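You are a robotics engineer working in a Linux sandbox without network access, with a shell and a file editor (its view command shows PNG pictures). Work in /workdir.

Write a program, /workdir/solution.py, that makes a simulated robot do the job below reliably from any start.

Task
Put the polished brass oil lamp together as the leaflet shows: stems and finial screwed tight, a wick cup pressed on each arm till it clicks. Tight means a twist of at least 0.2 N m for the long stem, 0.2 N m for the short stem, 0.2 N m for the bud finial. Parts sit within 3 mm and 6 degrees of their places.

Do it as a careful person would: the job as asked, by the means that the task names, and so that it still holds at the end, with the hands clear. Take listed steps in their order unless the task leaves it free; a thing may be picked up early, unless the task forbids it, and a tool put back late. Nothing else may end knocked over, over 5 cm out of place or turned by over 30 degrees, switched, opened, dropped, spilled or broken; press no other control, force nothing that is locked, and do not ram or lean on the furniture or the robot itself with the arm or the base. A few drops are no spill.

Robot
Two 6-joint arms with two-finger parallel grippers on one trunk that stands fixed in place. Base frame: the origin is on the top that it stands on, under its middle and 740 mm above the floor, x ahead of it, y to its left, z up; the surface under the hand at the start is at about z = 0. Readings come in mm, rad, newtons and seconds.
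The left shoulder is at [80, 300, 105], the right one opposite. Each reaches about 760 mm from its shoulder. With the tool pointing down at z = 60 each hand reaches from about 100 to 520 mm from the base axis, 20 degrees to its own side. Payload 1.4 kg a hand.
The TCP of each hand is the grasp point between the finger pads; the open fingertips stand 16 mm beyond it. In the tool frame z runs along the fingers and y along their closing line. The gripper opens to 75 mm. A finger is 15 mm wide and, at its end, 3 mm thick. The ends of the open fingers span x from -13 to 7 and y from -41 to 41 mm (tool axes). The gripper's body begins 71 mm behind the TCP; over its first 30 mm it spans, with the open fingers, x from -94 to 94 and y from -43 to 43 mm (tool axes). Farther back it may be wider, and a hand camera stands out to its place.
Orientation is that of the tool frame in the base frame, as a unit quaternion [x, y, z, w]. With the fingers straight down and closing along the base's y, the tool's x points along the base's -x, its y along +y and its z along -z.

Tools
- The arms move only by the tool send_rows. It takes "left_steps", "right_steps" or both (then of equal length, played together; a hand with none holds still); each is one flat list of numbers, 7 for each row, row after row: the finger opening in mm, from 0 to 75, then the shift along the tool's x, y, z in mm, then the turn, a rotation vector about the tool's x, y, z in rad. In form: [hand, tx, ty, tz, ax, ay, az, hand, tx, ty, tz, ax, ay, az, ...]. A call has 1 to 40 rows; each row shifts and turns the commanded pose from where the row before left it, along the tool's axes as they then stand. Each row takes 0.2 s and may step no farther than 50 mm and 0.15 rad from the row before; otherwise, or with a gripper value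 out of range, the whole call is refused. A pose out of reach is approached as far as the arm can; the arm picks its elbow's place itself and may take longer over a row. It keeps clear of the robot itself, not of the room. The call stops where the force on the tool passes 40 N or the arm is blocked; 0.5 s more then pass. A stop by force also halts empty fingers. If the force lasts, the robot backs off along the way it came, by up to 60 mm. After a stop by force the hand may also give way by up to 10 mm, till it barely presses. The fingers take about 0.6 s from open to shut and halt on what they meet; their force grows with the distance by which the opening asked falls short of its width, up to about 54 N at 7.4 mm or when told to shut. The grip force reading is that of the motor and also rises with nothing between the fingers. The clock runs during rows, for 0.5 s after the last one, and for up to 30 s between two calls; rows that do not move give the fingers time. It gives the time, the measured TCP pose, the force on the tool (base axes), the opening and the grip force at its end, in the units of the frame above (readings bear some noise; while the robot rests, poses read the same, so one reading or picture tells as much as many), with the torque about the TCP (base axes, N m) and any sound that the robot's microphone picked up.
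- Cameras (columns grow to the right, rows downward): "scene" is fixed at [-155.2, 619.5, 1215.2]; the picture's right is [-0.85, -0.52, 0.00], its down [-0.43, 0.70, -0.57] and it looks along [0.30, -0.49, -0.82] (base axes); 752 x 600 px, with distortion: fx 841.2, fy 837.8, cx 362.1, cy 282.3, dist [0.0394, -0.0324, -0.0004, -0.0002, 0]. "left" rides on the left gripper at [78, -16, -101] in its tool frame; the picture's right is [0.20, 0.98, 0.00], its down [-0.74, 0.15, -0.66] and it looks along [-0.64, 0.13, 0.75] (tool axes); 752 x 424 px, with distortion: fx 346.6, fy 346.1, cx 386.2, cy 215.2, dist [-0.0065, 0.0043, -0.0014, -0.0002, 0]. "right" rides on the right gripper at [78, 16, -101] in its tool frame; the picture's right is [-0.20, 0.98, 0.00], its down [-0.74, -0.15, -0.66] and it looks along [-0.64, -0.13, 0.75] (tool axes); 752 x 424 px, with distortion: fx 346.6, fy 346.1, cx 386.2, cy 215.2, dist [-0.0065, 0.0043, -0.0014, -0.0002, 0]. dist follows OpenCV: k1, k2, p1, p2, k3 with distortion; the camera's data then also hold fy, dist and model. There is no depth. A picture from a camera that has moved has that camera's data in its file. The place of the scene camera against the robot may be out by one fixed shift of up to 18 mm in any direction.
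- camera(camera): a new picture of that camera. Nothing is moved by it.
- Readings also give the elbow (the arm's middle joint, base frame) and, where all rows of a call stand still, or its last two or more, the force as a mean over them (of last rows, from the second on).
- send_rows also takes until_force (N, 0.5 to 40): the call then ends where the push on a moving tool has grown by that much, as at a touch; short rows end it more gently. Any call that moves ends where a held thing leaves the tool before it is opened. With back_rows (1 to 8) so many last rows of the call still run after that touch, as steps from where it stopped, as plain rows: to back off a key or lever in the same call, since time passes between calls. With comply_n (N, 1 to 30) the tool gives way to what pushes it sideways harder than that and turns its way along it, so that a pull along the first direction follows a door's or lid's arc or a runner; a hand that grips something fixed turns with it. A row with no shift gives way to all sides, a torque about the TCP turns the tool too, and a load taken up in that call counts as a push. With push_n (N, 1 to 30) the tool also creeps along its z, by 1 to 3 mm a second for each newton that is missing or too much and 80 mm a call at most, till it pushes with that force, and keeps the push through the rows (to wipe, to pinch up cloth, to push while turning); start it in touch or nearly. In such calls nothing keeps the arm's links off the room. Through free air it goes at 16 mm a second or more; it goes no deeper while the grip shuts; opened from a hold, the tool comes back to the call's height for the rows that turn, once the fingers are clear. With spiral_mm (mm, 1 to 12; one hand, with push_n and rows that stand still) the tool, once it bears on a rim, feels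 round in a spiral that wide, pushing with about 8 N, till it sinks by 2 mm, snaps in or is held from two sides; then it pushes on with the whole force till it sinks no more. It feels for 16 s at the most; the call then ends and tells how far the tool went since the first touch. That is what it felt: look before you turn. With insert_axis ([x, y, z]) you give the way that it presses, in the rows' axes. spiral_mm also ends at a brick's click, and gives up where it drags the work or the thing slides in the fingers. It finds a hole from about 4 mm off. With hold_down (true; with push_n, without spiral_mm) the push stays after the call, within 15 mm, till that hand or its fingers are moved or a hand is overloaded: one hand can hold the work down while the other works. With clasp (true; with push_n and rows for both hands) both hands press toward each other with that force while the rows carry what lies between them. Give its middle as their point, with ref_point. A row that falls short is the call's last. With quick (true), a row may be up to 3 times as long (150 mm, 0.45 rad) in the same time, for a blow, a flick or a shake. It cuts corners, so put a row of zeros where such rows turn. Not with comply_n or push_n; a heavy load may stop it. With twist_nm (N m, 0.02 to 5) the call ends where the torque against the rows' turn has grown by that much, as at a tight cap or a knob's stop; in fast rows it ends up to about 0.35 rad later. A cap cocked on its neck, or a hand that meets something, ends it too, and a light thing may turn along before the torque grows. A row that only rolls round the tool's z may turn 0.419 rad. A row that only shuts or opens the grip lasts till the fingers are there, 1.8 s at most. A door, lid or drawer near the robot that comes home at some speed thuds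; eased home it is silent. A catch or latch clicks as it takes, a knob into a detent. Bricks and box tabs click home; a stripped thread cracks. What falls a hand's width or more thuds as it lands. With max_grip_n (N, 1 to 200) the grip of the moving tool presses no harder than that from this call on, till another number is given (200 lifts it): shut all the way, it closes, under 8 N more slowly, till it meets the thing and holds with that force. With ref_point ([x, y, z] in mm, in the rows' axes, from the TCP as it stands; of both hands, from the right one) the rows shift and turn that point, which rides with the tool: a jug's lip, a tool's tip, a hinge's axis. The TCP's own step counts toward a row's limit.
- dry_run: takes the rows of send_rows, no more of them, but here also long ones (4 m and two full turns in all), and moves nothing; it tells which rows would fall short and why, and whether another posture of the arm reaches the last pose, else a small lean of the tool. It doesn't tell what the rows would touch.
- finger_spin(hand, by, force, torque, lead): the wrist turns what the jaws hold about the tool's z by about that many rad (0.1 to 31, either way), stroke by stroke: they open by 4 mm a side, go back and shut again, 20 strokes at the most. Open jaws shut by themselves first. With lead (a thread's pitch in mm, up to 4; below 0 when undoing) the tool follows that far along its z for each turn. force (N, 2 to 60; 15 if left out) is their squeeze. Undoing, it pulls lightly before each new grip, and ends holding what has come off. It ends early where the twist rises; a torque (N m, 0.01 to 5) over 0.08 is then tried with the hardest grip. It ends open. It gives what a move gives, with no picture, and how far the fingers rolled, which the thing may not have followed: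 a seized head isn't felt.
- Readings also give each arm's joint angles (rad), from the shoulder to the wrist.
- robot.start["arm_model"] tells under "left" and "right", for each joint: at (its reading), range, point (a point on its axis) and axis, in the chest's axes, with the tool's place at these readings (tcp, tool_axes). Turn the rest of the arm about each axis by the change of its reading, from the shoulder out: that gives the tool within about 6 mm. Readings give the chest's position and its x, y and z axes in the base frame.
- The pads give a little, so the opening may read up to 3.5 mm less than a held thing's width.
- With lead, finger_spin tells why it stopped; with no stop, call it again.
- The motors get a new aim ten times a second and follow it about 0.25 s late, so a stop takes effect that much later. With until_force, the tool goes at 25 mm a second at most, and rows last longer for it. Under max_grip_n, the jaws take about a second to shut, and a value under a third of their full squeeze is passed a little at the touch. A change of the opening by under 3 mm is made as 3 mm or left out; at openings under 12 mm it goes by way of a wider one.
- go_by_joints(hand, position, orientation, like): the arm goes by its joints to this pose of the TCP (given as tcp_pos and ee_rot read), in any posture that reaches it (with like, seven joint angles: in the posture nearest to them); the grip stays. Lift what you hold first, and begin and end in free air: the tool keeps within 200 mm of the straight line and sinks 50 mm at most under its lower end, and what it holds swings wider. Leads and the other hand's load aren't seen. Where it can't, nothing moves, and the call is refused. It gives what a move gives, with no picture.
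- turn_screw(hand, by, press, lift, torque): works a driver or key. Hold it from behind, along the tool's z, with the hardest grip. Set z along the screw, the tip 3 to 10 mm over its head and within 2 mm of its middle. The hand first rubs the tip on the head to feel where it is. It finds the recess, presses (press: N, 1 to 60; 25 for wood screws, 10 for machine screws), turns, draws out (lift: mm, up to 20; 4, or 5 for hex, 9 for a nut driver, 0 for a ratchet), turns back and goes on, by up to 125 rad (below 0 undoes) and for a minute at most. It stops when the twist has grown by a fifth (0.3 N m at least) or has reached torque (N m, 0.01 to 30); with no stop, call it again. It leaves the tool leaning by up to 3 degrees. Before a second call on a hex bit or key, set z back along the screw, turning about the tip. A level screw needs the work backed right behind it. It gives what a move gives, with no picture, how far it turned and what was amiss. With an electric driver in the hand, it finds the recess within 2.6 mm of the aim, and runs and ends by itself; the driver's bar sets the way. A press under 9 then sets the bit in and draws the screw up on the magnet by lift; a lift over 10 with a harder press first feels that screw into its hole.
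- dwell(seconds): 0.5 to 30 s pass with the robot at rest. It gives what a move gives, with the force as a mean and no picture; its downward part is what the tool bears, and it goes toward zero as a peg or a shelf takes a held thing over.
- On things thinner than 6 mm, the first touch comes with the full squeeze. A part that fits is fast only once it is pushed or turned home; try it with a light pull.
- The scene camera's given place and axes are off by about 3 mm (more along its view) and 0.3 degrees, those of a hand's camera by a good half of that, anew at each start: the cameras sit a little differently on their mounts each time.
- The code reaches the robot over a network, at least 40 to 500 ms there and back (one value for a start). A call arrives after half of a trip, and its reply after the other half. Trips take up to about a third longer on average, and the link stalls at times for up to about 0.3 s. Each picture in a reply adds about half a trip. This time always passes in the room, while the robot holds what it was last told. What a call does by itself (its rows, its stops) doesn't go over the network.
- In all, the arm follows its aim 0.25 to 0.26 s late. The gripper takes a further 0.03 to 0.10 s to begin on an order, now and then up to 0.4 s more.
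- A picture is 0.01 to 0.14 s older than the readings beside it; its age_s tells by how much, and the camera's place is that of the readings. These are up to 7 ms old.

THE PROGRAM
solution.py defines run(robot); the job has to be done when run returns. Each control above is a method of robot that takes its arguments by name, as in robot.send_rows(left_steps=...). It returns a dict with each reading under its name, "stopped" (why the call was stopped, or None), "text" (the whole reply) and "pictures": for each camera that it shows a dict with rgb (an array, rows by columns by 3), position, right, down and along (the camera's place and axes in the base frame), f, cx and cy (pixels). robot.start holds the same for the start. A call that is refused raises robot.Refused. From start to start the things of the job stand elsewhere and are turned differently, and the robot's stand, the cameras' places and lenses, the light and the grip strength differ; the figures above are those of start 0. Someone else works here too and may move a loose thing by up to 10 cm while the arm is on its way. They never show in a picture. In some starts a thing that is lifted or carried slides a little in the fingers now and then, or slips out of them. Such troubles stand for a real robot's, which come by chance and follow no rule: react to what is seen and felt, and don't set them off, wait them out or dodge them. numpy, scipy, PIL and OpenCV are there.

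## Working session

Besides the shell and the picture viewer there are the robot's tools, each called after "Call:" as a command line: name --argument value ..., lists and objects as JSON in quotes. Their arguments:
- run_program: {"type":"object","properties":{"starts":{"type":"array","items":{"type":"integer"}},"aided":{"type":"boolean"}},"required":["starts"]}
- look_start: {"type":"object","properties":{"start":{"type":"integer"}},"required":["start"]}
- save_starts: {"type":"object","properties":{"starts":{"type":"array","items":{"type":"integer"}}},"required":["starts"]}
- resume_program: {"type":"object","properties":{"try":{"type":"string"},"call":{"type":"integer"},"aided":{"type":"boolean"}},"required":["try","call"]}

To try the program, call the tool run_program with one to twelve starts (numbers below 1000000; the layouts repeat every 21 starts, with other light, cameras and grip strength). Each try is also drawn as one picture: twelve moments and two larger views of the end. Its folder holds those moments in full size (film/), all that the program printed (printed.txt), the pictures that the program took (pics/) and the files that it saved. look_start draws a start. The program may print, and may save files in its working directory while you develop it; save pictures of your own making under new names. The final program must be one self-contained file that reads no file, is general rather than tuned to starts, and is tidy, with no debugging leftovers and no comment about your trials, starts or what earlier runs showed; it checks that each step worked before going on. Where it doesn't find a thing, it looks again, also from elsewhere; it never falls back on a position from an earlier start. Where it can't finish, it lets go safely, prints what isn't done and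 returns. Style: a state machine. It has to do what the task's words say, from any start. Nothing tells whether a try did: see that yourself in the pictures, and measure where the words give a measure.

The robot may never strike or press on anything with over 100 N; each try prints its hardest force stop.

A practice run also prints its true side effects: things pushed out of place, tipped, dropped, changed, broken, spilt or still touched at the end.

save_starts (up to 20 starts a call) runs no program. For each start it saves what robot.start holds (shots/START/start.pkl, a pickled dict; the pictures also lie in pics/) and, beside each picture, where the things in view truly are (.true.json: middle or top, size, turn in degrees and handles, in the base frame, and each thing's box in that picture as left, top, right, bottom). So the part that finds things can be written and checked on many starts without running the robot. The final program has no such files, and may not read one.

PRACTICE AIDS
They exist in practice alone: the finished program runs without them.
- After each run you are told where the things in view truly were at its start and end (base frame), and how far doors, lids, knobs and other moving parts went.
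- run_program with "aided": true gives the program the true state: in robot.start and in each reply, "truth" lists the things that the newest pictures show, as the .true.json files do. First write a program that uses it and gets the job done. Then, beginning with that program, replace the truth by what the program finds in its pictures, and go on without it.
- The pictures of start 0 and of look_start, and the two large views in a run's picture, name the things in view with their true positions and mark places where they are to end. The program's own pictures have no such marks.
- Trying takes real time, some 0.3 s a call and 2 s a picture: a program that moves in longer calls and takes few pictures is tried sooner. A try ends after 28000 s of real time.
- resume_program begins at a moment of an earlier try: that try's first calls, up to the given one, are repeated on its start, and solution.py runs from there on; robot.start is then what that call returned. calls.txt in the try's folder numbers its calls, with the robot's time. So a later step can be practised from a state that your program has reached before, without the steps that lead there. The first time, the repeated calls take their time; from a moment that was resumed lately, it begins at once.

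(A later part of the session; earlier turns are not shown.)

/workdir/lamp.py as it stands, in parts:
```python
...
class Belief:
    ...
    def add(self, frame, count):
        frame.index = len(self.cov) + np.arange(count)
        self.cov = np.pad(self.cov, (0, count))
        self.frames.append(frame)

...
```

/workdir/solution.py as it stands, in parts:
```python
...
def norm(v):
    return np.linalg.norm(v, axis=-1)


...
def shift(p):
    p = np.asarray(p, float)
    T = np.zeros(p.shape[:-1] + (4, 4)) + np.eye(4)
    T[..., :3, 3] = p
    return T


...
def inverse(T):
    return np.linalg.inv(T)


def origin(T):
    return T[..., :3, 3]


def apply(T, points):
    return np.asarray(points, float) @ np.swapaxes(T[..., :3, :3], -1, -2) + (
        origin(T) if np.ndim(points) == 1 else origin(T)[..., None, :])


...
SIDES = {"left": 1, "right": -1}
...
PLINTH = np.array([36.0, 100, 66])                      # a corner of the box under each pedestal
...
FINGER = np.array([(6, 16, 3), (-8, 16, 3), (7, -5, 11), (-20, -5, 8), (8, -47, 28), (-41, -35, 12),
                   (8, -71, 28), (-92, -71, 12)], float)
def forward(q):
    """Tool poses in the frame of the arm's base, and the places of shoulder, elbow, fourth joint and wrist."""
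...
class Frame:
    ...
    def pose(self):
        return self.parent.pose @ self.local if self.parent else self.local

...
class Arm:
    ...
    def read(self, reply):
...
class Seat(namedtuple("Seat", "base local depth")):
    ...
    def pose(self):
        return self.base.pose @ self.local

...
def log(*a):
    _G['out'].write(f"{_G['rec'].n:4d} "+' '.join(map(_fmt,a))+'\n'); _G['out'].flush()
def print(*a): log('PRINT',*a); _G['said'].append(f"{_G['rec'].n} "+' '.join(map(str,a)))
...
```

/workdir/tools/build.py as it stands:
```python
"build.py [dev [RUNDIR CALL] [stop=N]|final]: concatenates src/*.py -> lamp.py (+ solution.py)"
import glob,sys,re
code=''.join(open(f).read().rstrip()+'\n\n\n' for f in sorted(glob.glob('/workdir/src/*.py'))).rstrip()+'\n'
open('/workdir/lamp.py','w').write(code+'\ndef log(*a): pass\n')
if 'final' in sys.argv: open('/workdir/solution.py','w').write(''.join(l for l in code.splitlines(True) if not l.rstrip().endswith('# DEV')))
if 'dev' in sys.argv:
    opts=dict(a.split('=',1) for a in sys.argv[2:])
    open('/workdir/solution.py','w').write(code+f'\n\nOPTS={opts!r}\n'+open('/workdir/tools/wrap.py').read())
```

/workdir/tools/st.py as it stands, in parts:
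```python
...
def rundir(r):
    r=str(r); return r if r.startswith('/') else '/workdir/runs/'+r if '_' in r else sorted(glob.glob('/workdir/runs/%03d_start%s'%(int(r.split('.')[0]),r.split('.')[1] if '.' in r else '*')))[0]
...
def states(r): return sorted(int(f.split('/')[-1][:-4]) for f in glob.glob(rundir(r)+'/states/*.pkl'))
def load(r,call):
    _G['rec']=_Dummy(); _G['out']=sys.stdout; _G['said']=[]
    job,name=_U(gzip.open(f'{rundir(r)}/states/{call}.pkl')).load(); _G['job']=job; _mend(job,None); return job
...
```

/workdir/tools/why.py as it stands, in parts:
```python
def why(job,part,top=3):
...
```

Call:
resume_program --try "041_start45" --call 1136 --aided true

```text
start 45: the program ran to its end; ended at 2035 s after 117 calls; force stops 0; side effects: none; picture: runs/044_start45/film.png
truly, at the start (base frame, mm): lamp foot middle [379.0, 219.0, 46.0], turned 177.0 degrees; wide drip dish middle [132.0, 494.0, 10.0], turned 88.0 degrees; five-armed ring middle [454.0, -9.0, 12.0], turned 100.0 degrees; small bead middle [368.0, 357.0, 10.0], turned 23.0 degrees; small star dish middle [302.0, 520.0, 11.0], turned 119.0 degrees; long stem middle [493.0, 383.0, 14.0], turned -122.0 degrees; short stem middle [529.0, 519.0, 13.0], turned 161.0 degrees; bud finial middle [184.0, -150.0, 13.0], turned -123.0 degrees; wick cup middle [296.0, -21.0, 11.0], turned 5.0 degrees; wick cup middle [404.0, -186.0, 11.0], turned -117.0 degrees; wick cup middle [153.0, 180.0, 11.0], turned -94.0 degrees; wick cup middle [492.0, -279.0, 11.0], turned -76.0 degrees; wick cup middle [364.0, -249.0, 11.0], turned -15.0 degrees; leaflet middle [662.0, 242.0, 133.0], turned -93.0 degrees
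truly, at the end (base frame, mm): lamp foot middle [252.0, 3.0, 46.0], turned 137.0 degrees; wide drip dish middle [252.0, 2.0, 44.0], turned -123.0 degrees; large bead middle [252.0, 3.0, 68.0], turned -73.0 degrees; five-armed ring middle [257.0, 7.0, 144.0], turned 127.0 degrees; small star dish middle [252.0, 3.0, 225.0], turned -16.0 degrees; long stem middle [252.0, 3.0, 133.0], turned 112.0 degrees; bud finial middle [252.0, 3.0, 263.0], turned -127.0 degrees; wick cup middle [230.0, 68.0, 157.0], turned -47.0 degrees; wick cup middle [61.0, 180.0, 15.0], turned 9.0 degrees; wick cup middle [232.0, -62.0, 157.0], turned -118.0 degrees; wick cup middle [308.0, -36.0, 157.0], turned 34.0 degrees; wick cup middle [184.0, 2.0, 157.0], turned 51.0 degrees
1136 the wick cup cannot be gripped where it lies
1144 shift_part: row 8 (row 8: the arm would meet the robot's body; short by 5.0 mm and 0.0 rad)
1175 the wick cup cannot be gripped where it lies
1175 the wick cup cannot be gripped where it lies
1182 shift_part: row 7 (row 7: the arm would meet the robot's body; short by 5.0 mm and 0.0 rad)
1201 the wick cup cannot be gripped where it lies
1201 the wick cup cannot be gripped where it lies
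1206 shift_part: row 8 (row 8: the arm would meet the robot's body; short by 5.0 mm and 0.0 rad)
1225 the wick cup cannot be gripped where it lies
1225 the wick cup cannot be gripped where it lies
1229 shift_part: row 7 (row 7: the arm would meet the robot's body; short by 4.0 mm and 0.0 rad)
1248 the wick cup cannot be gripped where it lies
1248 Not done: wick cup
left 1 calls 1253 cpu 32 wall 187
```

```bash
cd /workdir && cp runs/039_start52/solution.py solution.py; grep -E "sweep" runs/044_start45/trace.txt | cut -c1-150; tools/py <<'E'
import pickle,glob
exec(open('tools/why.py').read())
x,z,th=FINGER.T
for r in ('44.45','43.45','42.42','41.45','40.42','40.60','40.55','40.54','40.52','40.62'):
    L=pickle.load(open(rundir(r)+'/log.pkl','rb')); S=states(r); last=0
    for n,kw,e in L:
        k=[k for k in e if 'out of reach' in k]
        if k and 'body' in str(e[k[0]]):
          if e['n'] in S and e['n']>last+1:
            job=load(r,e['n']); arm=job.arm; base=shift([60,300*SIDES[arm.side],0])
            f=np.vstack([np.c_[x,0*x,z],np.c_[x,th,z]])+arm.width/2*Y; f=np.vstack([f,f*(1,-1,1)])
            f=np.concatenate([ (f[i:i+16,None]*s+f[None,i:i+16]*(1-s)).reshape(-1,3) for s in np.linspace(0,.5,6) for i in (0,16)])
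            own=min(job.arms,key=lambda a:norm(origin(a.hand.parent.pose)-origin(arm.hand.pose)))
            box=lambda c:norm(np.maximum(0,np.abs(c)-PLINTH))
            A=apply(inverse(own.hand.parent.pose)@arm.hand.pose,f); B=apply(base@forward(arm.hand.read)[0],f)-(60,300*SIDES[own.side],0)
            C=apply(inverse(own.hand.parent.pose)@arm.hand.parent.pose@forward(arm.hand.read)[0],f)
            if box(A).min()<40: print(r,e['n'],arm.side[0],own.side[0],'load' if arm.load else '    ','in base %.0f'%box(A).min(),A[box(A).argmin()].round(),'read %.0f'%box(B).min(),B[box(B).argmin()].round(),'mixed %.0f'%box(C).min(),'base',(origin(own.hand.parent.pose)-(60,300*SIDES[own.side],0)).round(),'lead',(origin(forward(arm.sent)[0])-origin(forward(arm.hand.read)[0])).round())
          last=e['n']
E
```

```text
1139 sweep [ 61.1 180.7  15.1] 18.80 9.59 right True [ 66.7 165.7  21. ] [119.9 180.7  15.1] [-2.5  6.6 -7.1]
1164 sweep [ 59.8 183.1  15. ] 65 inf left False [-33.2 183.1  21. ] [164.8 183.1  15. ] [-2.6 -0.1 -9.7]
1164 sweep [ 59.8 183.1  15. ] 65 inf left False [-33.2 183.1  21. ] [164.8 183.1  15. ] [-2.6 -0.1 -9.7]
1175 sweep [ 62.2 182.6  15. ] 18.80 11.95 right True [ 67.7 167.6  21. ] [121.  182.6  15. ] [-2.5  6.6 -7.1]
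1198 sweep [ 60.8 181.8  15. ] 65 inf left False [-32.2 181.8  21. ] [165.8 181.8  15. ] [-2.6 -0.1 -9.7]
1198 sweep [ 60.8 181.8  15. ] 65 inf left False [-32.2 181.8  21. ] [165.8 181.8  15. ] [-2.6 -0.1 -9.7]
1201 sweep [ 62.3 182.6  15.1] 18.80 13.93 right True [ 67.8 167.6  21. ] [121.1 182.6  15.1] [-2.5  6.6 -7.1]
1221 sweep [ 60.3 184.6  15. ] 65 inf left False [-32.7 184.6  21. ] [165.3 184.6  15. ] [-2.6 -0.1 -9.7]
1221 sweep [ 60.3 184.6  15. ] 65 inf left False [-32.7 184.6  21. ] [165.3 184.6  15. ] [-2.6 -0.1 -9.7]
1225 sweep [ 62.8 183.   15.1] 18.80 15.94 right True [ 68.4 168.   21. ] [121.6 183.   15.1] [-2.4  6.6 -7.1]
1245 sweep [ 60.  182.5  15. ] 65 inf left False [-33.  182.5  21. ] [165.  182.5  15. ] [-2.6 -0.1 -9.7]
1245 sweep [ 60.  182.5  15. ] 65 inf left False [-33.  182.5  21. ] [165.  182.5  15. ] [-2.6 -0.1 -9.7]
44.45 1144 r l      in base 16 [  34. -116.   56.] read 2 [  32. -102.   62.] mixed 9 base [-3.  2. -1.] lead [0. 0. 0.]
44.45 1182 r l      in base 14 [  34. -114.   58.] read 0 [  32. -100.   63.] mixed 7 base [-2.  2. -1.] lead [-3.  1. -1.]
44.45 1206 r l      in base 13 [  34. -113.   58.] read 0 [  32. -100.   64.] mixed 7 base [-2.  2. -1.] lead [0. 0. 0.]
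44.45 1229 r l      in base 12 [  33. -112.   59.] read 0 [  29. -100.   64.] mixed 6 base [-2.  2. -1.] lead [0. 0. 0.]
43.45 1143 r l      in base 15 [  33. -115.   58.] read 1 [  31. -101.   63.] mixed 8 base [-3.  2. -1.] lead [0. 0. 0.]
42.42 1144 r l      in base 25 [  51. -120.   40.] read 2 [  31. -102.   61.] mixed 18 base [-12.   0.   2.] lead [-2. -0. -1.]
42.42 1155 r l      in base 26 [  54. -119.   38.] read 1 [  34. -101.   60.] mixed 20 base [-12.   0.   2.] lead [-3. -1. -2.]
42.42 1165 r l      in base 26 [  53. -119.   34.] read 2 [  34. -102.   55.] mixed 20 base [-12.   0.   2.] lead [0. 0. 0.]
42.42 1174 r l      in base 18 [  45. -113.   73.] read 3 [  28. -101.   68.] mixed 13 base [-11.   0.   2.] lead [0. 0. 0.]
41.45 960 r l      in base 11 [  -2. -111.   65.] read 0 [  -3. -100.   66.] mixed 4 base [-3.  2. -1.] lead [0. 0. 0.]
41.45 1148 l l      in base 11 [  36. -111.   35.] read 8 [ -28. -108.   49.] mixed 8 base [-3.  2. -1.] lead [0. 0. 0.]
41.45 1157 l l      in base 11 [  36. -111.   45.] read 8 [ -26. -108.   59.] mixed 8 base [-3.  2. -1.] lead [0. 0. 0.]
41.45 1163 l l      in base 11 [  36. -111.   45.] read 8 [ -26. -108.   59.] mixed 8 base [-3.  2. -1.] lead [0. 0. 0.]
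41.45 1183 r l      in base 11 [  38. -110.   42.] read 2 [  38. -100.   53.] mixed 9 base [-3.  2. -1.] lead [-1. -0. -5.]
41.45 1205 r l      in base 8 [  40. -107.   43.] read 3 [ -17. -102.   68.] mixed 8 base [-3.  2. -1.] lead [-2. -1. -4.]
41.45 1226 l l      in base 7 [  37. -107.   30.] read 6 [  36. -106.   33.] mixed 6 base [-2.  2. -1.] lead [0. 0. 0.]
41.45 1233 l l      in base 9 [  39. -108.   38.] read 7 [  36. -107.   40.] mixed 7 base [-2.  2. -1.] lead [0. 0. 0.]
41.45 1242 l l      in base 10 [  39. -110.   36.] read 8 [  36. -108.   39.] mixed 8 base [-2.  2. -1.] lead [0. 0. 0.]
40.42 1011 r l load in base 16 [  36. -116.   62.] read 3 [  13. -102.   68.] mixed 4 base [-12.  -1.   1.] lead [0. 0. 0.]
40.42 1175 r r load in base 0 [29. 91. 25.] read 1 [37. 95. 21.] mixed 1 base [14. -5. -4.] lead [0. 0. 0.]
40.60 1000 l l      in base 8 [ 44. -47.  44.] read 5 [ 41. -45.  49.] mixed 5 base [ 0.  4. -1.] lead [0. 0. 0.]
40.60 1017 l l load in base 4 [ 40. -93.  15.] read 1 [ 37. -90.  21.] mixed 1 base [ 0.  4. -1.] lead [0. 0. 0.]
40.55 957 l r load in base 11 [ 11. 111.  64.] read 6 [ 15. 106.  65.] mixed 2 base [ 9.  4. -2.] lead [0. 0. 0.]
40.55 1027 l r load in base 11 [ 13. 111.  63.] read 7 [ 17. 107.  64.] mixed 3 base [ 9.  4. -2.] lead [0. 0. 0.]
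40.55 1106 r l load in base 18 [  22. -118.   63.] read 11 [  10. -111.   62.] mixed 6 base [ 1. -0. -2.] lead [0. 0. 0.]
40.54 897 r l load in base 15 [  22. -115.   57.] read 5 [  13. -104.   68.] mixed 4 base [-1. -6. -2.] lead [0. 0. 0.]
40.54 986 r l load in base 11 [  25. -110.   70.] read 2 [  16. -102.   67.] mixed 1 base [-1. -6. -2.] lead [0. 0. 0.]
40.54 1069 r l load in base 13 [  23. -113.   58.] read 4 [  15. -103.   69.] mixed 3 base [-0. -6. -2.] lead [0. 0. 0.]
40.54 1155 l r load in base 14 [ 11. 114.  32.] read 14 [ 17. 114.  39.] mixed 12 base [ 7. -4. -1.] lead [0. 0. 0.]
40.52 978 r l load in base 8 [  11. -108.   63.] read 8 [  27. -108.   58.] mixed 4 base [ 9. -4. -6.] lead [0. 0. 0.]
40.62 942 l r load in base 13 [ 24. 113.  61.] read 11 [ 21. 111.  56.] mixed 14 base [-5. -5. -1.] lead [0. 0. 0.]
```

```bash
cd /workdir && python tools/build.py && awk 'length>120 && !/# DEV/{print FILENAME": "FNR}' src/*.py; python tools/kmock.py 4 10 moves drops 2>&1 | tail -8 | cut -c1-200; python tools/build.py dev drop=large,ring,small,finial,cup steps=120 calls=2600; cp -r src /tmp/src045
```

```text
4 OK puts 5 cpu 27 
5 OK puts 4 cpu 28 
6 OK puts 3 cpu 15 
7 OK puts 3 cpu 24 
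8 OK puts 1 cpu 20 
9 OK puts 3 cpu 34 
```

Call:
run_program --starts '[44,46,47,49,50,53]' --aided true

```text
start 44: the program ran to its end; ended at 1764 s after 892 calls; force stops 0; side effects: none; picture: runs/045_start44/film.png
truly, at the start (base frame, mm): lamp foot middle [479.0, 106.0, 46.0], turned 100.0 degrees; wide drip dish middle [339.0, 482.0, 10.0], turned 94.0 degrees; large bead middle [239.0, 57.0, 14.0], turned -60.0 degrees; five-armed ring middle [434.0, -151.0, 12.0], turned -87.0 degrees; small bead middle [359.0, 147.0, 10.0], turned 5.0 degrees; small star dish middle [515.0, 455.0, 11.0], turned -167.0 degrees; long stem middle [328.0, 46.0, 14.0], turned 87.0 degrees; short stem middle [419.0, 275.0, 13.0], turned 49.0 degrees; bud finial middle [262.0, -28.0, 13.0], turned 152.0 degrees; wick cup middle [225.0, 130.0, 11.0], turned -169.0 degrees; wick cup middle [395.0, -293.0, 11.0], turned -125.0 degrees; wick cup middle [296.0, -160.0, 11.0], turned -34.0 degrees; wick cup middle [480.0, -267.0, 11.0], turned -10.0 degrees; wick cup middle [438.0, -21.0, 11.0], turned 82.0 degrees; leaflet middle [696.0, 73.0, 133.0], turned -92.0 degrees
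truly, at the end (base frame, mm): lamp foot middle [275.0, 3.0, 46.0], turned 127.0 degrees; wide drip dish middle [276.0, 2.0, 44.0], turned -1.0 degrees; large bead middle [397.0, -140.0, 18.0], turned 2.0 degrees; five-armed ring middle [436.0, -154.0, 12.0], turned -86.0 degrees; small bead middle [519.0, 324.0, 10.0], turned 35.0 degrees; small star dish middle [515.0, 455.0, 11.0], turned -167.0 degrees; long stem middle [288.0, 251.0, 14.0], turned 155.0 degrees; short stem middle [419.0, 275.0, 13.0], turned 49.0 degrees; bud finial middle [263.0, -242.0, 13.0], turned 34.0 degrees; wick cup middle [225.0, 130.0, 11.0], turned -169.0 degrees; wick cup middle [395.0, -293.0, 11.0], turned -125.0 degrees; wick cup middle [296.0, -160.0, 11.0], turned -34.0 degrees; wick cup middle [480.0, -267.0, 11.0], turned -10.0 degrees; wick cup middle [465.0, -402.0, 11.0], turned -18.0 degrees
109 pick: the large bead is not where it was seen
238 fit: harness large
890 choose: a part is nowhere to be seen
890 Not done: large bead, long stem, five-armed ring, small bead, short stem, star dish, bud finial, wick cup, wick cup, wick cup, wick cup, wick cup
left 12 calls 892 cpu 115 wall 1109

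start 46: the program ran to its end; ended at 2182 s after 1253 calls; force stops 0; side effects: none; picture: runs/045_start46/film.png
truly, at the start (base frame, mm): lamp foot middle [502.0, 339.0, 46.0], turned 136.0 degrees; wide drip dish middle [480.0, 593.0, 10.0], turned 132.0 degrees; large bead middle [455.0, 84.0, 14.0], turned 147.0 degrees; five-armed ring middle [266.0, -256.0, 12.0], turned -129.0 degrees; small bead middle [643.0, 359.0, 10.0], turned 120.0 degrees; small star dish middle [696.0, 503.0, 11.0], turned -104.0 degrees; long stem middle [683.0, 244.0, 14.0], turned -118.0 degrees; short stem middle [319.0, 303.0, 13.0], turned 48.0 degrees; bud finial middle [417.0, 157.0, 13.0], turned -153.0 degrees; wick cup middle [95.0, 104.0, 11.0], turned -145.0 degrees; wick cup middle [196.0, 8.0, 11.0], turned 3.0 degrees; wick cup middle [15.0, 119.0, 11.0], turned -64.0 degrees; wick cup middle [298.0, 180.0, 11.0], turned -10.0 degrees; leaflet middle [624.0, -57.0, 133.0], turned -135.0 degrees
truly, at the end (base frame, mm): lamp foot middle [267.0, 6.0, 46.0], turned 142.0 degrees; wide drip dish middle [267.0, 6.0, 44.0], turned 53.0 degrees; large bead middle [268.0, 6.0, 68.0], turned 40.0 degrees; five-armed ring middle [261.0, 6.0, 144.0], turned -90.0 degrees; small bead middle [267.0, 6.0, 166.0], turned 8.0 degrees; small star dish middle [267.0, 5.0, 225.0], turned -162.0 degrees; long stem middle [267.0, 6.0, 133.0], turned 75.0 degrees; short stem middle [267.0, 6.0, 210.0], turned 112.0 degrees; bud finial middle [267.0, 6.0, 263.0], turned 135.0 degrees; wick cup middle [246.0, -59.0, 157.0], turned 158.0 degrees; wick cup middle [322.0, -35.0, 157.0], turned 29.0 degrees; wick cup middle [200.0, 6.0, 157.0], turned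 156.0 degrees; wick cup middle [323.0, 45.0, 157.0], turned -162.0 degrees; wick cup middle [247.0, 70.0, 157.0], turned 51.0 degrees
203 fit: harness large
406 fit: harness ring
450 fit: a pose is out of reach
696 pick: the star dish slipped out of the fingers
1195 the wick cup cannot be gripped where it lies
left 0 calls 1253 cpu 116 wall 2268

start 47: the program ran to its end; ended at 2841 s after 1291 calls; force stops 1, the hardest at 40 N; side effects: none; picture: runs/045_start47/film.png
truly, at the start (base frame, mm): lamp foot middle [298.0, 180.0, 46.0], turned 96.0 degrees; wide drip dish middle [497.0, 510.0, 10.0], turned -87.0 degrees; large bead middle [430.0, 91.0, 14.0], turned 90.0 degrees; five-armed ring middle [300.0, -286.0, 12.0], turned 20.0 degrees; small bead middle [644.0, 192.0, 10.0], turned 96.0 degrees; small star dish middle [433.0, 294.0, 11.0], turned 125.0 degrees; long stem middle [624.0, 321.0, 14.0], turned -86.0 degrees; short stem middle [454.0, -14.0, 13.0], turned -76.0 degrees; bud finial middle [341.0, -69.0, 13.0], turned -167.0 degrees; wick cup middle [203.0, 51.0, 11.0], turned -168.0 degrees; wick cup middle [146.0, -139.0, 11.0], turned -66.0 degrees; wick cup middle [366.0, 6.0, 11.0], turned -38.0 degrees; wick cup middle [228.0, -61.0, 11.0], turned 97.0 degrees; wick cup middle [77.0, -52.0, 11.0], turned 46.0 degrees; leaflet middle [634.0, -115.0, 133.0], turned -138.0 degrees
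truly, at the end (base frame, mm): lamp foot middle [236.0, 23.0, 46.0], turned 162.0 degrees; wide drip dish middle [236.0, 24.0, 44.0], turned -171.0 degrees; large bead middle [242.0, -5.0, 56.0], turned -137.0 degrees; five-armed ring middle [300.0, -286.0, 12.0], turned 20.0 degrees; small bead middle [644.0, 192.0, 10.0], turned 96.0 degrees; small star dish middle [434.0, 295.0, 11.0], turned 124.0 degrees; long stem middle [624.0, 321.0, 14.0], turned -86.0 degrees; short stem middle [454.0, -14.0, 13.0], turned -76.0 degrees; bud finial middle [341.0, -69.0, 13.0], turned -167.0 degrees; wick cup middle [290.0, 399.0, 11.0], turned -81.0 degrees; wick cup middle [146.0, -139.0, 11.0], turned -66.0 degrees; wick cup middle [517.0, 174.0, 11.0], turned 2.0 degrees; wick cup middle [291.0, -150.0, 11.0], turned 88.0 degrees; wick cup middle [77.0, -52.0, 11.0], turned 46.0 degrees
196 fit: harness large
306 check: the large bead is not on the lamp
381 choose: stopped in row 6 (right hand): the arm was blocked; the commanded pose is now the measured one
389 choose: stopped in row 17 (right hand): the arm was blocked (forearm on something outside); the commanded pose is now the measured one
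684 choose: stopped in row 6 (right hand): the force on the tool passed its limit at 40 N (the readings are from after the stop); the commanded pose is now the measured one
1289 choose: a part is nowhere to be seen
1289 Not done: large bead, long stem, five-armed ring, small bead, short stem, star dish, bud finial, wick cup, wick cup, wick cup, wick cup, wick cup
left 12 calls 1291 cpu 149 wall 1844

start 49: the program ran to its end; ended at 2175 s after 1294 calls; force stops 0; side effects: none; picture: runs/045_start49/film.png
truly, at the start (base frame, mm): lamp foot middle [426.0, 113.0, 46.0], turned -173.0 degrees; wide drip dish middle [227.0, 526.0, 10.0], turned -47.0 degrees; large bead middle [235.0, 288.0, 14.0], turned 102.0 degrees; five-armed ring middle [419.0, -130.0, 12.0], turned 110.0 degrees; small bead middle [490.0, 313.0, 10.0], turned 6.0 degrees; small star dish middle [389.0, 351.0, 11.0], turned -37.0 degrees; long stem middle [48.0, 167.0, 14.0], turned 146.0 degrees; short stem middle [168.0, 98.0, 13.0], turned 94.0 degrees; bud finial middle [476.0, -285.0, 13.0], turned 60.0 degrees; wick cup middle [124.0, -96.0, 11.0], turned -18.0 degrees; wick cup middle [222.0, -54.0, 11.0], turned 2.0 degrees; wick cup middle [203.0, 220.0, 11.0], turned 65.0 degrees; wick cup middle [132.0, -231.0, 11.0], turned 41.0 degrees; wick cup middle [145.0, -29.0, 11.0], turned 64.0 degrees; leaflet middle [629.0, 109.0, 133.0], turned -91.0 degrees
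truly, at the end (base frame, mm): lamp foot middle [289.0, 13.0, 46.0], turned -170.0 degrees; wide drip dish middle [289.0, 13.0, 44.0], turned -163.0 degrees; large bead middle [289.0, 14.0, 68.0], turned -16.0 degrees; five-armed ring middle [294.0, 18.0, 144.0], turned 126.0 degrees; small bead middle [288.0, 13.0, 166.0], turned -60.0 degrees; small star dish middle [289.0, 13.0, 225.0], turned -88.0 degrees; long stem middle [289.0, 13.0, 133.0], turned 120.0 degrees; short stem middle [289.0, 13.0, 210.0], turned -129.0 degrees; bud finial middle [289.0, 13.0, 263.0], turned -105.0 degrees; wick cup middle [267.0, 78.0, 157.0], turned 13.0 degrees; wick cup middle [268.0, -51.0, 157.0], turned -30.0 degrees; wick cup middle [221.0, 14.0, 157.0], turned 121.0 degrees; wick cup middle [344.0, 54.0, 157.0], turned 80.0 degrees; wick cup middle [344.0, -26.0, 157.0], turned -80.0 degrees
147 fit: harness large
160 pick: the large bead is not where it was seen
193 pick: the large bead is not where it was seen
225 pick: the large bead is not where it was seen
234 pick: the large bead is not where it was seen
243 pick: the large bead is not where it was seen
490 fit: harness ring
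992 fit: harness cup
left 0 calls 1294 cpu 181 wall 2236

start 50: the program ran to its end; ended at 3876 s after 2193 calls; force stops 0; side effects: none; picture: runs/045_start50/film.png
truly, at the start (base frame, mm): lamp foot middle [342.0, -168.0, 46.0], turned 7.0 degrees; wide drip dish middle [307.0, 222.0, 10.0], turned -29.0 degrees; large bead middle [438.0, 49.0, 14.0], turned -153.0 degrees; five-armed ring middle [471.0, -601.0, 12.0], turned 41.0 degrees; small bead middle [115.0, 33.0, 10.0], turned -68.0 degrees; small star dish middle [508.0, -51.0, 11.0], turned -101.0 degrees; long stem middle [527.0, 165.0, 14.0], turned 57.0 degrees; short stem middle [493.0, -229.0, 13.0], turned 114.0 degrees; bud finial middle [483.0, -423.0, 13.0], turned -72.0 degrees; wick cup middle [197.0, -394.0, 11.0], turned -137.0 degrees; wick cup middle [189.0, -512.0, 11.0], turned 146.0 degrees; wick cup middle [109.0, -564.0, 11.0], turned -50.0 degrees; wick cup middle [203.0, -166.0, 11.0], turned -78.0 degrees; wick cup middle [413.0, -453.0, 11.0], turned -160.0 degrees
truly, at the end (base frame, mm): lamp foot middle [278.0, -20.0, 46.0], turned -56.0 degrees; wide drip dish middle [278.0, -20.0, 44.0], turned -42.0 degrees; large bead middle [278.0, -20.0, 68.0], turned -150.0 degrees; five-armed ring middle [283.0, -16.0, 144.0], turned 133.0 degrees; small bead middle [278.0, -20.0, 166.0], turned -14.0 degrees; small star dish middle [278.0, -20.0, 225.0], turned -87.0 degrees; long stem middle [278.0, -20.0, 133.0], turned 130.0 degrees; short stem middle [278.0, -20.0, 210.0], turned -141.0 degrees; bud finial middle [278.0, -20.0, 263.0], turned 18.0 degrees; wick cup middle [265.0, -87.0, 157.0], turned 54.0 degrees; wick cup middle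 [337.0, -54.0, 157.0], turned 12.0 degrees; wick cup middle [328.0, 26.0, 157.0], turned -6.0 degrees; wick cup middle [250.0, 41.0, 157.0], turned -101.0 degrees; wick cup middle [211.0, -28.0, 157.0], turned -108.0 degrees
140 fit: harness large
358 fit: harness ring
418 fit: harness small
486 pick: the small bead is not where it was seen
729 pick: the small bead is not where it was seen
772 pick: the small bead is not where it was seen
818 pick: the small bead is not where it was seen
1077 pick: the small bead is not where it was seen
1113 pick: the small bead is not where it was seen
1130 pick: the small bead is not where it was seen
1685 fit: harness finial
left 0 calls 2193 cpu 254 wall 3182

start 53: the program ran to its end; ended at 2196 s after 1368 calls; force stops 0; side effects: none; picture: runs/045_start53/film.png
truly, at the start (base frame, mm): lamp foot middle [189.0, 123.0, 46.0], turned -31.0 degrees; wide drip dish middle [219.0, 340.0, 10.0], turned -170.0 degrees; large bead middle [524.0, 188.0, 14.0], turned -65.0 degrees; five-armed ring middle [471.0, -250.0, 12.0], turned 3.0 degrees; small bead middle [429.0, 78.0, 10.0], turned 92.0 degrees; small star dish middle [362.0, 339.0, 11.0], turned -117.0 degrees; long stem middle [550.0, 351.0, 14.0], turned -169.0 degrees; short stem middle [422.0, -113.0, 13.0], turned 87.0 degrees; bud finial middle [449.0, -402.0, 13.0], turned -80.0 degrees; wick cup middle [243.0, -76.0, 11.0], turned -15.0 degrees; wick cup middle [308.0, -94.0, 11.0], turned 22.0 degrees; wick cup middle [285.0, -192.0, 11.0], turned -84.0 degrees; wick cup middle [523.0, -52.0, 11.0], turned -56.0 degrees; wick cup middle [334.0, -402.0, 11.0], turned -100.0 degrees; leaflet middle [691.0, -2.0, 133.0], turned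 -89.0 degrees
truly, at the end (base frame, mm): lamp foot middle [250.0, 31.0, 46.0], turned 16.0 degrees; wide drip dish middle [250.0, 31.0, 44.0], turned 57.0 degrees; large bead middle [250.0, 32.0, 68.0], turned 148.0 degrees; five-armed ring middle [248.0, 25.0, 144.0], turned -22.0 degrees; small bead middle [249.0, 31.0, 166.0], turned -8.0 degrees; small star dish middle [249.0, 31.0, 225.0], turned -166.0 degrees; long stem middle [250.0, 31.0, 133.0], turned 135.0 degrees; short stem middle [250.0, 31.0, 210.0], turned -120.0 degrees; bud finial middle [250.0, 31.0, 263.0], turned -52.0 degrees; wick cup middle [182.0, 36.0, 157.0], turned -111.0 degrees; wick cup middle [308.0, 66.0, 157.0], turned 143.0 degrees; wick cup middle [224.0, -32.0, 157.0], turned 9.0 degrees; wick cup middle [234.0, 97.0, 157.0], turned -89.0 degrees; wick cup middle [302.0, -13.0, 157.0], turned 68.0 degrees
141 pick: the large bead is not where it was seen
164 fit: harness large
176 pick: the large bead is not where it was seen
195 pick: the large bead is not where it was seen
204 pick: the large bead is not where it was seen
212 pick: the large bead is not where it was seen
442 fit: harness ring
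449 pick: the five-armed ring is not where it was seen
457 pick: the five-armed ring is not where it was seen
553 pick: the short stem is not where it was seen
784 fit: harness finial
1051 fit: harness cup
left 0 calls 1368 cpu 161 wall 2231
```

```bash
cd /workdir && cp runs/039_start52/solution.py solution.py; sed -n 1,121p src/b_shapes.py; tools/tr 45.49 147 250 | cut -c1-130 | head -70
```

```text
# ------------------------------------------------------------------------------------------------------- parts

# Turned outlines as (radius, height), from the bottom up.
PROFILES = {
    "foot": [(74.7, 0), (74.9, 4.5), (65, 10), (57.6, 14.8), (44, 20.5), (19.1, 31.2), (21, 32), (21, 34.6),
             (3.7, 34.6), (3.7, 88.3), (2.7, 91)],
    "dish": [(40, 0), (50, 3), (58.1, 7.6), (58.1, 8.6), (11, 8.6), (12.2, 20.3)],
    "large": [(13.8, 0), (14, 0.9), (11.5, 3.5), (15.7, 6.5), (20, 11.5), (20.5, 12.7), (20.3, 15.2), (15.8, 20.9),
              (10.8, 24.7), (13.1, 28)],
    "long": [(14.8, 0), (14.8, 11.9), (8.9, 17.8), (10.9, 20.9), (9, 23.6), (8.9, 31.2), (13.4, 40.2), (13.5, 50.1),
             (3.6, 50.1), (3.6, 100), (2.4, 103)],
    "ring": [(15, 0), (15.1, 10.7), (11.5, 12.9), (12, 19), (13, 23.9)],
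    "small": [(10.9, 0), (14, 3.9), (14.9, 9.8), (14.5, 14), (11.1, 19.9)],
    "short": [(13.8, 0), (13.8, 11.8), (7.8, 19.8), (9, 26.3), (12.8, 30.1), (12.8, 38.1), (3.6, 38.1), (3.6, 66.7),
              (2.5, 69.1)],
    "star": [(11, 0), (11, 17), (12, 21.5)],
    "finial": [(13.8, 0), (13.8, 12.1), (6.4, 18.1), (11.2, 24.3), (12.6, 29.8), (11.4, 34.8), (4.5, 46.7), (0.9, 54)],
    "cup": [(11.4, 0), (11.4, 1.2), (5.5, 5), (13, 8.7), (16.6, 11.3), (17.8, 17.5), (18.8, 21.2)],
    "seat": [(5.5, 0), (8.8, 3.6), (6.9, 8.8), (9.2, 12.1), (9.5, 13.8), (2.9, 13.8), (2.8, 19.4), (2, 20.8)],
}
SPOKE = [(10.6, 5.1), (26.9, 10.4), (44.8, 4.2), (59.7, 5.7)]          # middle line of an arm of the ring
SPOKE_RADIUS = 3.0
ARM_LENGTH = 67.8                                       # from the ring's axis to a peg
# The bowl of the star dish as (mean radius, swing toward its points, height).
STAR_BOWL = [(22, 0, 0), (33, 0, 3.5), (39.6, 2.8, 11), (39.6, 2.8, 12)]


class Rest(namedtuple("Rest", "tilt height")):
    """A way to rest on the table, with the height of the part's origin."""

    @property
    def lying(self):
        return 0.1 < self.tilt < 3


def rest_of(kind, pose):
    return min(kind.rests, key=lambda rest: abs(rest.tilt - tilt_of(pose)))


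def laid(pose, rest):
    """The pose nearest to the given one in which a part lies on the table in this way."""
    yaw = heading(pose[:3, 2] if rest.lying else np.cos(rest.tilt) * pose[:3, 0])
    return shift([*origin(pose)[:2], rest.height]) @ spin("z", yaw) @ spin("y", rest.tilt)


def circle(radius, height, count):
    return towards(np.arange(count) * 2 * np.pi / count) * radius + height * Z


def turned(profile):
    """A turned body as a list of convex point sets."""
    profile = np.array(profile, float)
    count = 64 if profile[:, 0].max() > 30 else 28
    edges = np.diff(profile, axis=0)
    hollow = edges[:-1, 0] * edges[1:, 1] < edges[:-1, 1] * edges[1:, 0]
    cuts = [0, *(np.flatnonzero(hollow) + 1), len(profile) - 1]
    return [np.vstack([circle(r, h, count) for r, h in profile[a:b + 1]]) for a, b in zip(cuts, cuts[1:])]


def ring_arm():
    pieces = [piece + ARM_LENGTH * X for piece in turned(PROFILES["seat"])]
    for (x0, z0), (x1, z1) in zip(SPOKE, SPOKE[1:]):
        section = apply(spin("y", np.arctan2(x1 - x0, z1 - z0)), circle(SPOKE_RADIUS, 0, 12))
        pieces.append(np.vstack([section + (x0, 0, z0), section + (x1, 0, z1)]))
    return pieces


def star_point():
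    pieces = []
    for first, last, count in ((-0.5, -0.25, 3), (-0.25, 0.25, 9), (0.25, 0.5, 3)):
        a = np.linspace(first, last, count) * FIFTH
        rims = [towards(a) * (r + swing * np.cos(5 * a))[:, None] + h * Z for r, swing, h in STAR_BOWL]
        pieces.append(np.vstack(rims + [-3 * X, STAR_BOWL[-1][2] * Z - 3 * X]))
    return pieces


class Kind:
    """What is known of a part beforehand: its outline, rough cylinders (radius, bottom, top) and mass in kg."""

    def __init__(self, name, title, mass, balance, cylinders, fifth=()):
        self.name, self.title, self.mass, self.balance = name, title, mass, balance
        self.cylinders = np.array(cylinders, float)
        self.round = not fifth
        self.pieces = turned(PROFILES[name]) + [apply(spin("z", k * FIFTH), p) for k in range(5) for p in fifth]
        points = np.vstack(self.pieces)
        section = np.unique(np.c_[norm(points[:, :2]), points[:, 2]].round(1), axis=0)
        self.radius, self.height = section.max(0)
        self.size = max(2 * self.radius, self.height)
        self.screwed = name in ("long", "short", "finial")
        self.rests = self._rests(np.vstack([section, section * (-1, 1)]))
        self.usual_rest = self.rests[1 if self.screwed else 0]

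    def _rests(self, section):
        """The sides of the hull that have the centre of mass above them. Wide parts are taken to stay upright."""
        hull = section[ConvexHull(section).vertices]
        rests = []
        for a, b in zip(hull, np.roll(hull, -1, 0)):
            along = unit(b - a)
            if along[1] >= 0 and 3.5 < ((0, self.balance) - a) @ along < norm(b - a) - 3.5:
                rests.append(Rest(abs(heading(along)), a[0] * along[1] - a[1] * along[0]))
        if self.name in ("large", "small"):
            rests = [Rest(0, 0), Rest(np.pi / 2, self.radius)]
        if self.name == "cup":
            rests = [Rest(0, 0), Rest(58 * DEG, 9.4), Rest(np.pi / 2, 17.7), Rest(np.pi, self.height)]
        return sorted(rests)[:1 if self.radius > 40 else None]


KINDS = {kind.name: kind for kind in (
    Kind("foot", "lamp foot", 1.2, 10, [(75, 0, 7), (66, 7, 14), (56, 14, 22), (36, 22, 35), (4, 35, 92)]),
    Kind("dish", "drip dish", 0.22, 5, [(58, 0, 9), (12, 9, 20)]),
    Kind("large", "large bead", 0.25, 14, [(20, 0, 28)]),
    Kind("long", "long stem", 0.28, 27, [(15, 0, 50), (4, 50, 103)]),
    Kind("ring", "five-armed ring", 0.33, 9, [(78, 0, 21), (13, 14, 24)], ring_arm()),
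    Kind("small", "small bead", 0.15, 10, [(15, 0, 20)]),
    Kind("short", "short stem", 0.18, 21, [(14, 0, 38), (4, 38, 70)]),
    Kind("star", "star dish", 0.15, 7, [(42, 0, 12), (12, 12, 22)], star_point()),
    Kind("finial", "bud finial", 0.16, 20, [(14, 0, 40), (8, 40, 54)]),
    Kind("cup", "wick cup", 0.1, 12, [(11, 0, 7), (18.5, 7, 22)]),
)}


 147 PRINT fit: harness large
 147 STATE recover large t=292.4
 149 STATE choose t=294.5
 152 look s n=6 leads=1
 154 look l n=7 +large
 154 STATE pick large t=
 154 indirect 9.32 []
 154 grasp large [183.4 241.2 20.2] right 131 1.32 False lean -7.97
 157 look r n=1 | large 0.48/0.6 err [7.3 0.3 1.2] tilt 89/56
 160 look r n=1 -cup,large leads=1
 160 PRINT pick: the large bead is not where it was seen
 160 STATE recover large t=
 162 STATE choose large t=334.9
 165 look s n=7 +large?
 168 look r n=3 -large? leads=1
 171 look r n=3 leads=1
 173 look r n=3 +long?
 173 sweep [185.6 247.3 13.4] 65 8.32 right False [139.1 166.8 21. ] [238.1 338.3 13.4] [1.5 6.9 -7.1]
 181 look s n=8 +large?,cup? leads=2
 183 look r n=6 leads=2
 186 look l n=2 +cup -cup? leads=1
 189 look r n=6 +large -large?
 189 STATE pick large t=
 189 indirect 10.03 []
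 189 grasp large [211.1 304.8 20.7] left 65 2.37 False lean 0.00
 193 look l n=1 -large leads=1
 193 PRINT pick: the large bead is not where it was seen
 193 STATE recover large t=
 194 STATE choose large t=431.6
 196 look s n=8 +large?
 198 look r n=5 +large -large?
 198 STATE pick large t=
 198 STATE shift_part large t=
 198 sweep [210.6 304.2 20.5] 20.50 4.23 left True [210.2 320.2 21. ] [263. 274. 20.5] [0.1 -2.6 -9.7]
 210 look s n=8 +finial? leads=1
 212 look r n=6 leads=1
 215 look r n=6 +finial?
 218 look l n=3 +finial? -finial?,finial?
 221 look l n=5 +large -finial?
 221 STATE choose large t=
 221 STATE pick large t=
 221 indirect 7.26 [np.float64(7.263774448455608)]
 221 grasp large [254.6 290.8 20.5] left 52 7.26 True lean -15.79
 225 look l n=4 +large? -large
 225 PRINT pick: the large bead is not where it was seen
 225 STATE recover large t=
 226 STATE choose large t=531.7
 228 look s n=7
 231 look l n=3 +large -large?
 231 STATE pick large t=
 231 indirect 7.94 []
 231 grasp large [259.1 285.9 20.5] left -85 0.73 False lean 0.00
 234 look l n=2 -large leads=1
 234 PRINT pick: the large bead is not where it was seen
 234 STATE recover large t=
 235 STATE choose large t=562.2
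 237 look s n=8 +large?
 239 look l n=6 +large -large?
 239 STATE pick large t=
 239 indirect 8.34 [np.float64(9.271043110835688)]
 239 grasp large [256.1 287.8 21. ] left -65 1.12 False lean 0.00
 243 look l n=3 +finial? -large
 243 PRINT pick: the large bead is not where it was seen
 243 STATE recover large t=
 244 STATE choose large t=597.6
 246 look s n=8 +large? -finial?
 248 look l n=6 +large -large?
 248 STATE pick large t=
 248 STATE shift_part large t=
 248 sweep [256.5 287.6 20.9] 20.50 2.33 left True [249.3 301.9 21. ] [314.9 271.9 20.9] [1.2 -2.3 -9.7]
```

```bash
cd /workdir && python - <<'E'
import pickle,glob,collections,numpy as np
C=collections.defaultdict(lambda:collections.defaultdict(set))
for d in sorted(glob.glob('runs/0[234]*')):
    try: L=pickle.load(open(d+'/log.pkl','rb'))
    except Exception: continue
    cnt=collections.Counter()
    for x in L:
        e=x[2] if len(x)>2 and isinstance(x[2],dict) else {}
        for t in e.get('truth') or []:
            if t['centre'][2]<24 and 'tilt' in t: cnt[t['name'],t['tilt'],tuple(t['centre'])]+=1
    for (n,t,c),k in cnt.items():
        if k>=3: C[n][int(round(t/3)*3),round(c[2])].add((d[5:],round(c[0]/20),round(c[1]/20)))
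for n in C: print(n,' '.join(f'{k}:{len(v)}' for k,v in sorted(C[n].items())))
E
for r in 45.44 45.47 45.50 45.53; do echo == $r; tools/tr $r 130 1200 | grep -E "\| (large|small|ring) " | grep -oE "^ ?[0-9]+ look .|(large|small|ring) [0-9./]+ err.*" | paste - - | awk '{split($NF,a,"/"); if (a[2]>8 || a[1]>8) print}' | cut -c1-90 | head -14; done
```

```text
small star dish (0, 11):122 (174, 12):1 (177, 11):1
short stem (93, 13):136
bud finial (93, 13):162
wick cup (0, 11):775 (0, 12):1 (0, 18):1 (6, 12):2 (57, 15):39 (60, 15):2 (63, 15):1 (87, 18):2 (180, 11):9
wide drip dish (0, 10):115 (0, 11):1 (3, 11):1 (3, 12):2 (6, 13):2 (9, 15):2 (12, 17):2
large bead (0, 14):125 (57, 19):5 (90, 20):2 (126, 18):1 (180, 14):1
five-armed ring (0, 12):137 (3, 15):2 (3, 16):2 (3, 17):2 (6, 19):1
small bead (0, 10):122
long stem (90, 14):3 (93, 13):6 (93, 14):141 (96, 13):1 (99, 14):1
disc rest (0, 21):1
== 45.44
== 45.47
 209 look l	large 0.85/1.0 err [0.5 0. 0. ] tilt 0/180
 211 look l	large 0.76/0.9 err [0.5 -0.1 0. ] tilt 0/180
 215 look l	large 0.66/0.8 err [0.4 -0.1 0. ] tilt 0/180
 219 look l	large 0.66/0.5 err [2. -0.1 -1.1] tilt 1/180
 223 look r	large 0.79/0.7 err [0.3 0.3 -1. ] tilt 1/179
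 224 look r	large 0.80/0.7 err [-0.3 1.3 -0.8] tilt 1/179
 225 look l	large 0.45/0.9 err [-0.3 1.7 -0.8] tilt 1/179
 228 look r	large 0.82/0.6 err [-0.1 3.1 -0.2] tilt 1/177
 229 look l	large 0.40/0.8 err [-0.5 2.2 -0.4] tilt 0/177
 238 look r	large 0.71/0.6 err [-0. 0.9 -0.6] tilt 1/178
 239 look r	large 0.78/0.6 err [-0.7 4.2 -1.1] tilt 0/178
 240 look l	large 0.52/0.8 err [-0.8 4.8 -1.1] tilt 0/178
 244 look r	large 0.81/0.6 err [-1.8 6.5 -1.1] tilt 1/178
 245 look l	large 0.31/0.8 err [-1.5 5.7 -0.9] tilt 2/178
== 45.50
 152 look l	large 0.95/1.0 err [-4.6 6.3 -0.9] tilt 90/90
 154 look l	large 0.92/1.0 err [-4.6 6.2 -1. ] tilt 90/90
 157 look l	large 0.91/1.0 err [-4.7 6.3 -0.9] tilt 90/90
 161 look l	large 0.90/0.8 err [-5.3 6.2 -0.1] tilt 90/90
 163 look l	large 0.91/0.8 err [-5.2 7.3 -0.6] tilt 89/90
 168 look l	large 0.89/1.0 err [-5.4 7.3 -0.1] tilt 90/90
 172 look l	large 0.89/1.0 err [-5.4 6.5 -0.9] tilt 90/90
 174 look l	large 0.83/1.0 err [-5.4 6.4 -1. ] tilt 90/90
 177 look l	large 0.81/1.0 err [-5.4 6.3 -1.1] tilt 90/90
 181 look l	large 0.83/0.9 err [-5.9 6. -0.2] tilt 90/90
 493 look s	 726 look l
small 0.50/0.6 err [-5. 8.3 -0.1] tilt 0/0	 729 look l
small 0.38/0.5 err [-5. 8.3 -0.1] tilt 0/0	 737 look s
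 779 look s	 815 look l
== 45.53
 454 look l	ring 0.22/0.6 err [4.4 -1.2 -12.1] tilt 2/11
 457 look l	ring 0.23/0.6 err [4.4 -1.2 -12.1] tilt 2/11
```

```bash
cd /workdir; for s in 46 49 50 53; do tail -1 runs/045_start$s/trace.txt | grep -oE "\('(large|small) bead[^)]*\)" | tr '\n' ' '; echo; done; tools/tr 45.47 236 400 | grep -vE "STATE" | cut -c1-135 | head -75; tools/tr 45.47 640 690 | grep -E "sweep|PRINT"
```

```text
('large bead', [268.0, 6.0, 68.0], 40.0, 0) ('small bead', [267.0, 6.0, 166.0], 8.0, 0) 
('large bead', [289.0, 14.0, 68.0], -16.0, 0) ('small bead', [288.0, 13.0, 166.0], -60.0, 0) 
('large bead', [278.0, -20.0, 68.0], -150.0, 0) ('small bead', [278.0, -20.0, 166.0], -14.0, 0) 
('large bead', [250.0, 32.0, 68.0], 148.0, 0) ('small bead', [249.0, 31.0, 166.0], -8.0, 0) 
 238 look r n=8 | large 0.71/0.6 err [-0. 0.9 -0.6] tilt 1/178
 239 look r n=8 | large 0.78/0.6 err [-0.7 4.2 -1.1] tilt 0/178
 240 look l n=6 | large 0.52/0.8 err [-0.8 4.8 -1.1] tilt 0/178
 240 align True [3.1 1.4 11. ] 0.36
 244 look r n=8 | large 0.81/0.6 err [-1.8 6.5 -1.1] tilt 1/178
 245 look l n=6 | large 0.31/0.8 err [-1.5 5.7 -0.9] tilt 2/178
 245 align True [-0.3 0.1 -0.8] 1.62
 246 enter [1.4 -4.3 -1.8]
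 247 enter [3.1 -5.9 -1.2]
 248 enter [2.7 -6.3 -1.2]
 250 pull 15.04
 253 look r n=8 | large 0.77/0.5 err [-0.9 5.9 -1.8] tilt 0/174
 254 look r n=8 | large 0.81/0.5 err [-2. 8.3 -1.5] tilt 3/174
 255 look l n=6 | large 0.52/0.9 err [-1.9 7.6 -1.4] tilt 3/174
 255 align True [0.9 1.4 9.7] 2.68
 258 look r n=8 | large 0.80/0.6 err [-2.7 8.5 -2.2] tilt 1/177
 259 look l n=6 | large 0.28/0.9 err [-2.4 9.2 -2.3] tilt 1/177
 259 align True [0.8 1.4 -0.2] 0.84
 267 look r n=8 | large 0.67/0.5 err [-1. 10. -2.4] tilt 1/176
 268 look l n=6 | large 0.28/0.8 err [-1.4 9.4 -2.2] tilt 1/176
 268 align True [-1.1 -0.3 -1.2] 0.87
 272 look r n=8 | large 0.71/0.5 err [-1.6 10. -2.3] tilt 0/176
 273 look l n=6 | large 0.20/0.8 err [-1.5 9.9 -2.2] tilt 0/176
 273 align True [0.7 0.4 0.8] 0.36
 276 look r n=8 | large 0.67/0.6 err [-1.9 9.3 -1.2] tilt 0/176
 277 look l n=6 | large 0.24/0.8 err [-1.9 9.7 -1.4] tilt 0/176
 277 align True [0.2 0.2 -0.3] 0.15
 278 enter [2.1 -2.9 -2.5]
 279 enter [2.5 -3.8 -3.1]
 280 enter [3.1 -4.8 -3. ]
 282 pull 14.77
 285 look r n=8 | large 0.82/0.6 err [-0.6 9.9 -1.6] tilt 1/175
 286 look r n=8 | large 0.87/0.6 err [-0.9 10.1 -1.2] tilt 0/175
 287 look l n=6 | large 0.38/0.9 err [-0.9 9.5 -1.2] tilt 0/175
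 287 align True [3. -3.1 10.8] 0.09
 291 look r n=8 | large 0.75/0.6 err [-0.4 8.5 -1.9] tilt 2/175
 292 look l n=6 | large 0.22/0.9 err [-0.4 9.3 -2.1] tilt 2/175
 292 align True [0.6 0.4 -1. ] 1.87
 293 enter [2. -3.5 -3.4]
 294 enter [1.7 -4.1 -3.7]
 295 lowered [6.4 -13.5 8.9]
 299 look r n=7 | large 0.13/0.8 err [-6.2 30. 21.4] tilt 0/136
 300 look l n=4 leads=1 | large 0.17/0.2 err [-6.2 30. 21.4] tilt 0/136
 302 look r n=7 | large 0.09/0.8 err [-6.3 30. 21.4] tilt 0/136
 304 look r n=7 | large 0.12/0.8 err [-6.1 29.5 21.3] tilt 0/136
 306 look r n=8 | large 0.26/0.8 err [-6.1 29.4 21.3] tilt 0/136
 306 PRINT check: the large bead is not on the lamp
 311 look s n=12 leads=1
 313 look r n=7 leads=1
 316 look l n=4 leads=1
 318 look l n=7 leads=1
 318 sweep [235.9 24.4 10. ] 65 inf left False [142.9 24.4 21. ] [340.9 24.4 10. ] [-2.2 -1.3 -9.7]
 320 look l n=5 leads=1
 323 look r n=6
 327 look r n=6 +finial?
 330 look l n=6 -finial?
 332 look l n=4
 335 look l n=5
 338 look l n=5
 340 look l n=2
 344 look r n=1
 347 look r n=3
 352 look l n=3
 355 look r n=4
 357 look r n=4
 361 look l n=3
 366 look r n=5
 368 look r n=4
 370 look r n=3
 373 look r n=1
 375 look r n=1
 377 look r n=3
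 379 look r n=1
 380 REPLY stopped in row 6 (right hand): the arm was blocked None
 381 PRINT choose: stopped in row 6 (right hand): the arm was blocked
 684 PRINT choose: stopped in row 6 (right hand): the force on the tool passed its limit at 40 N (the readings are from after the stop)
```

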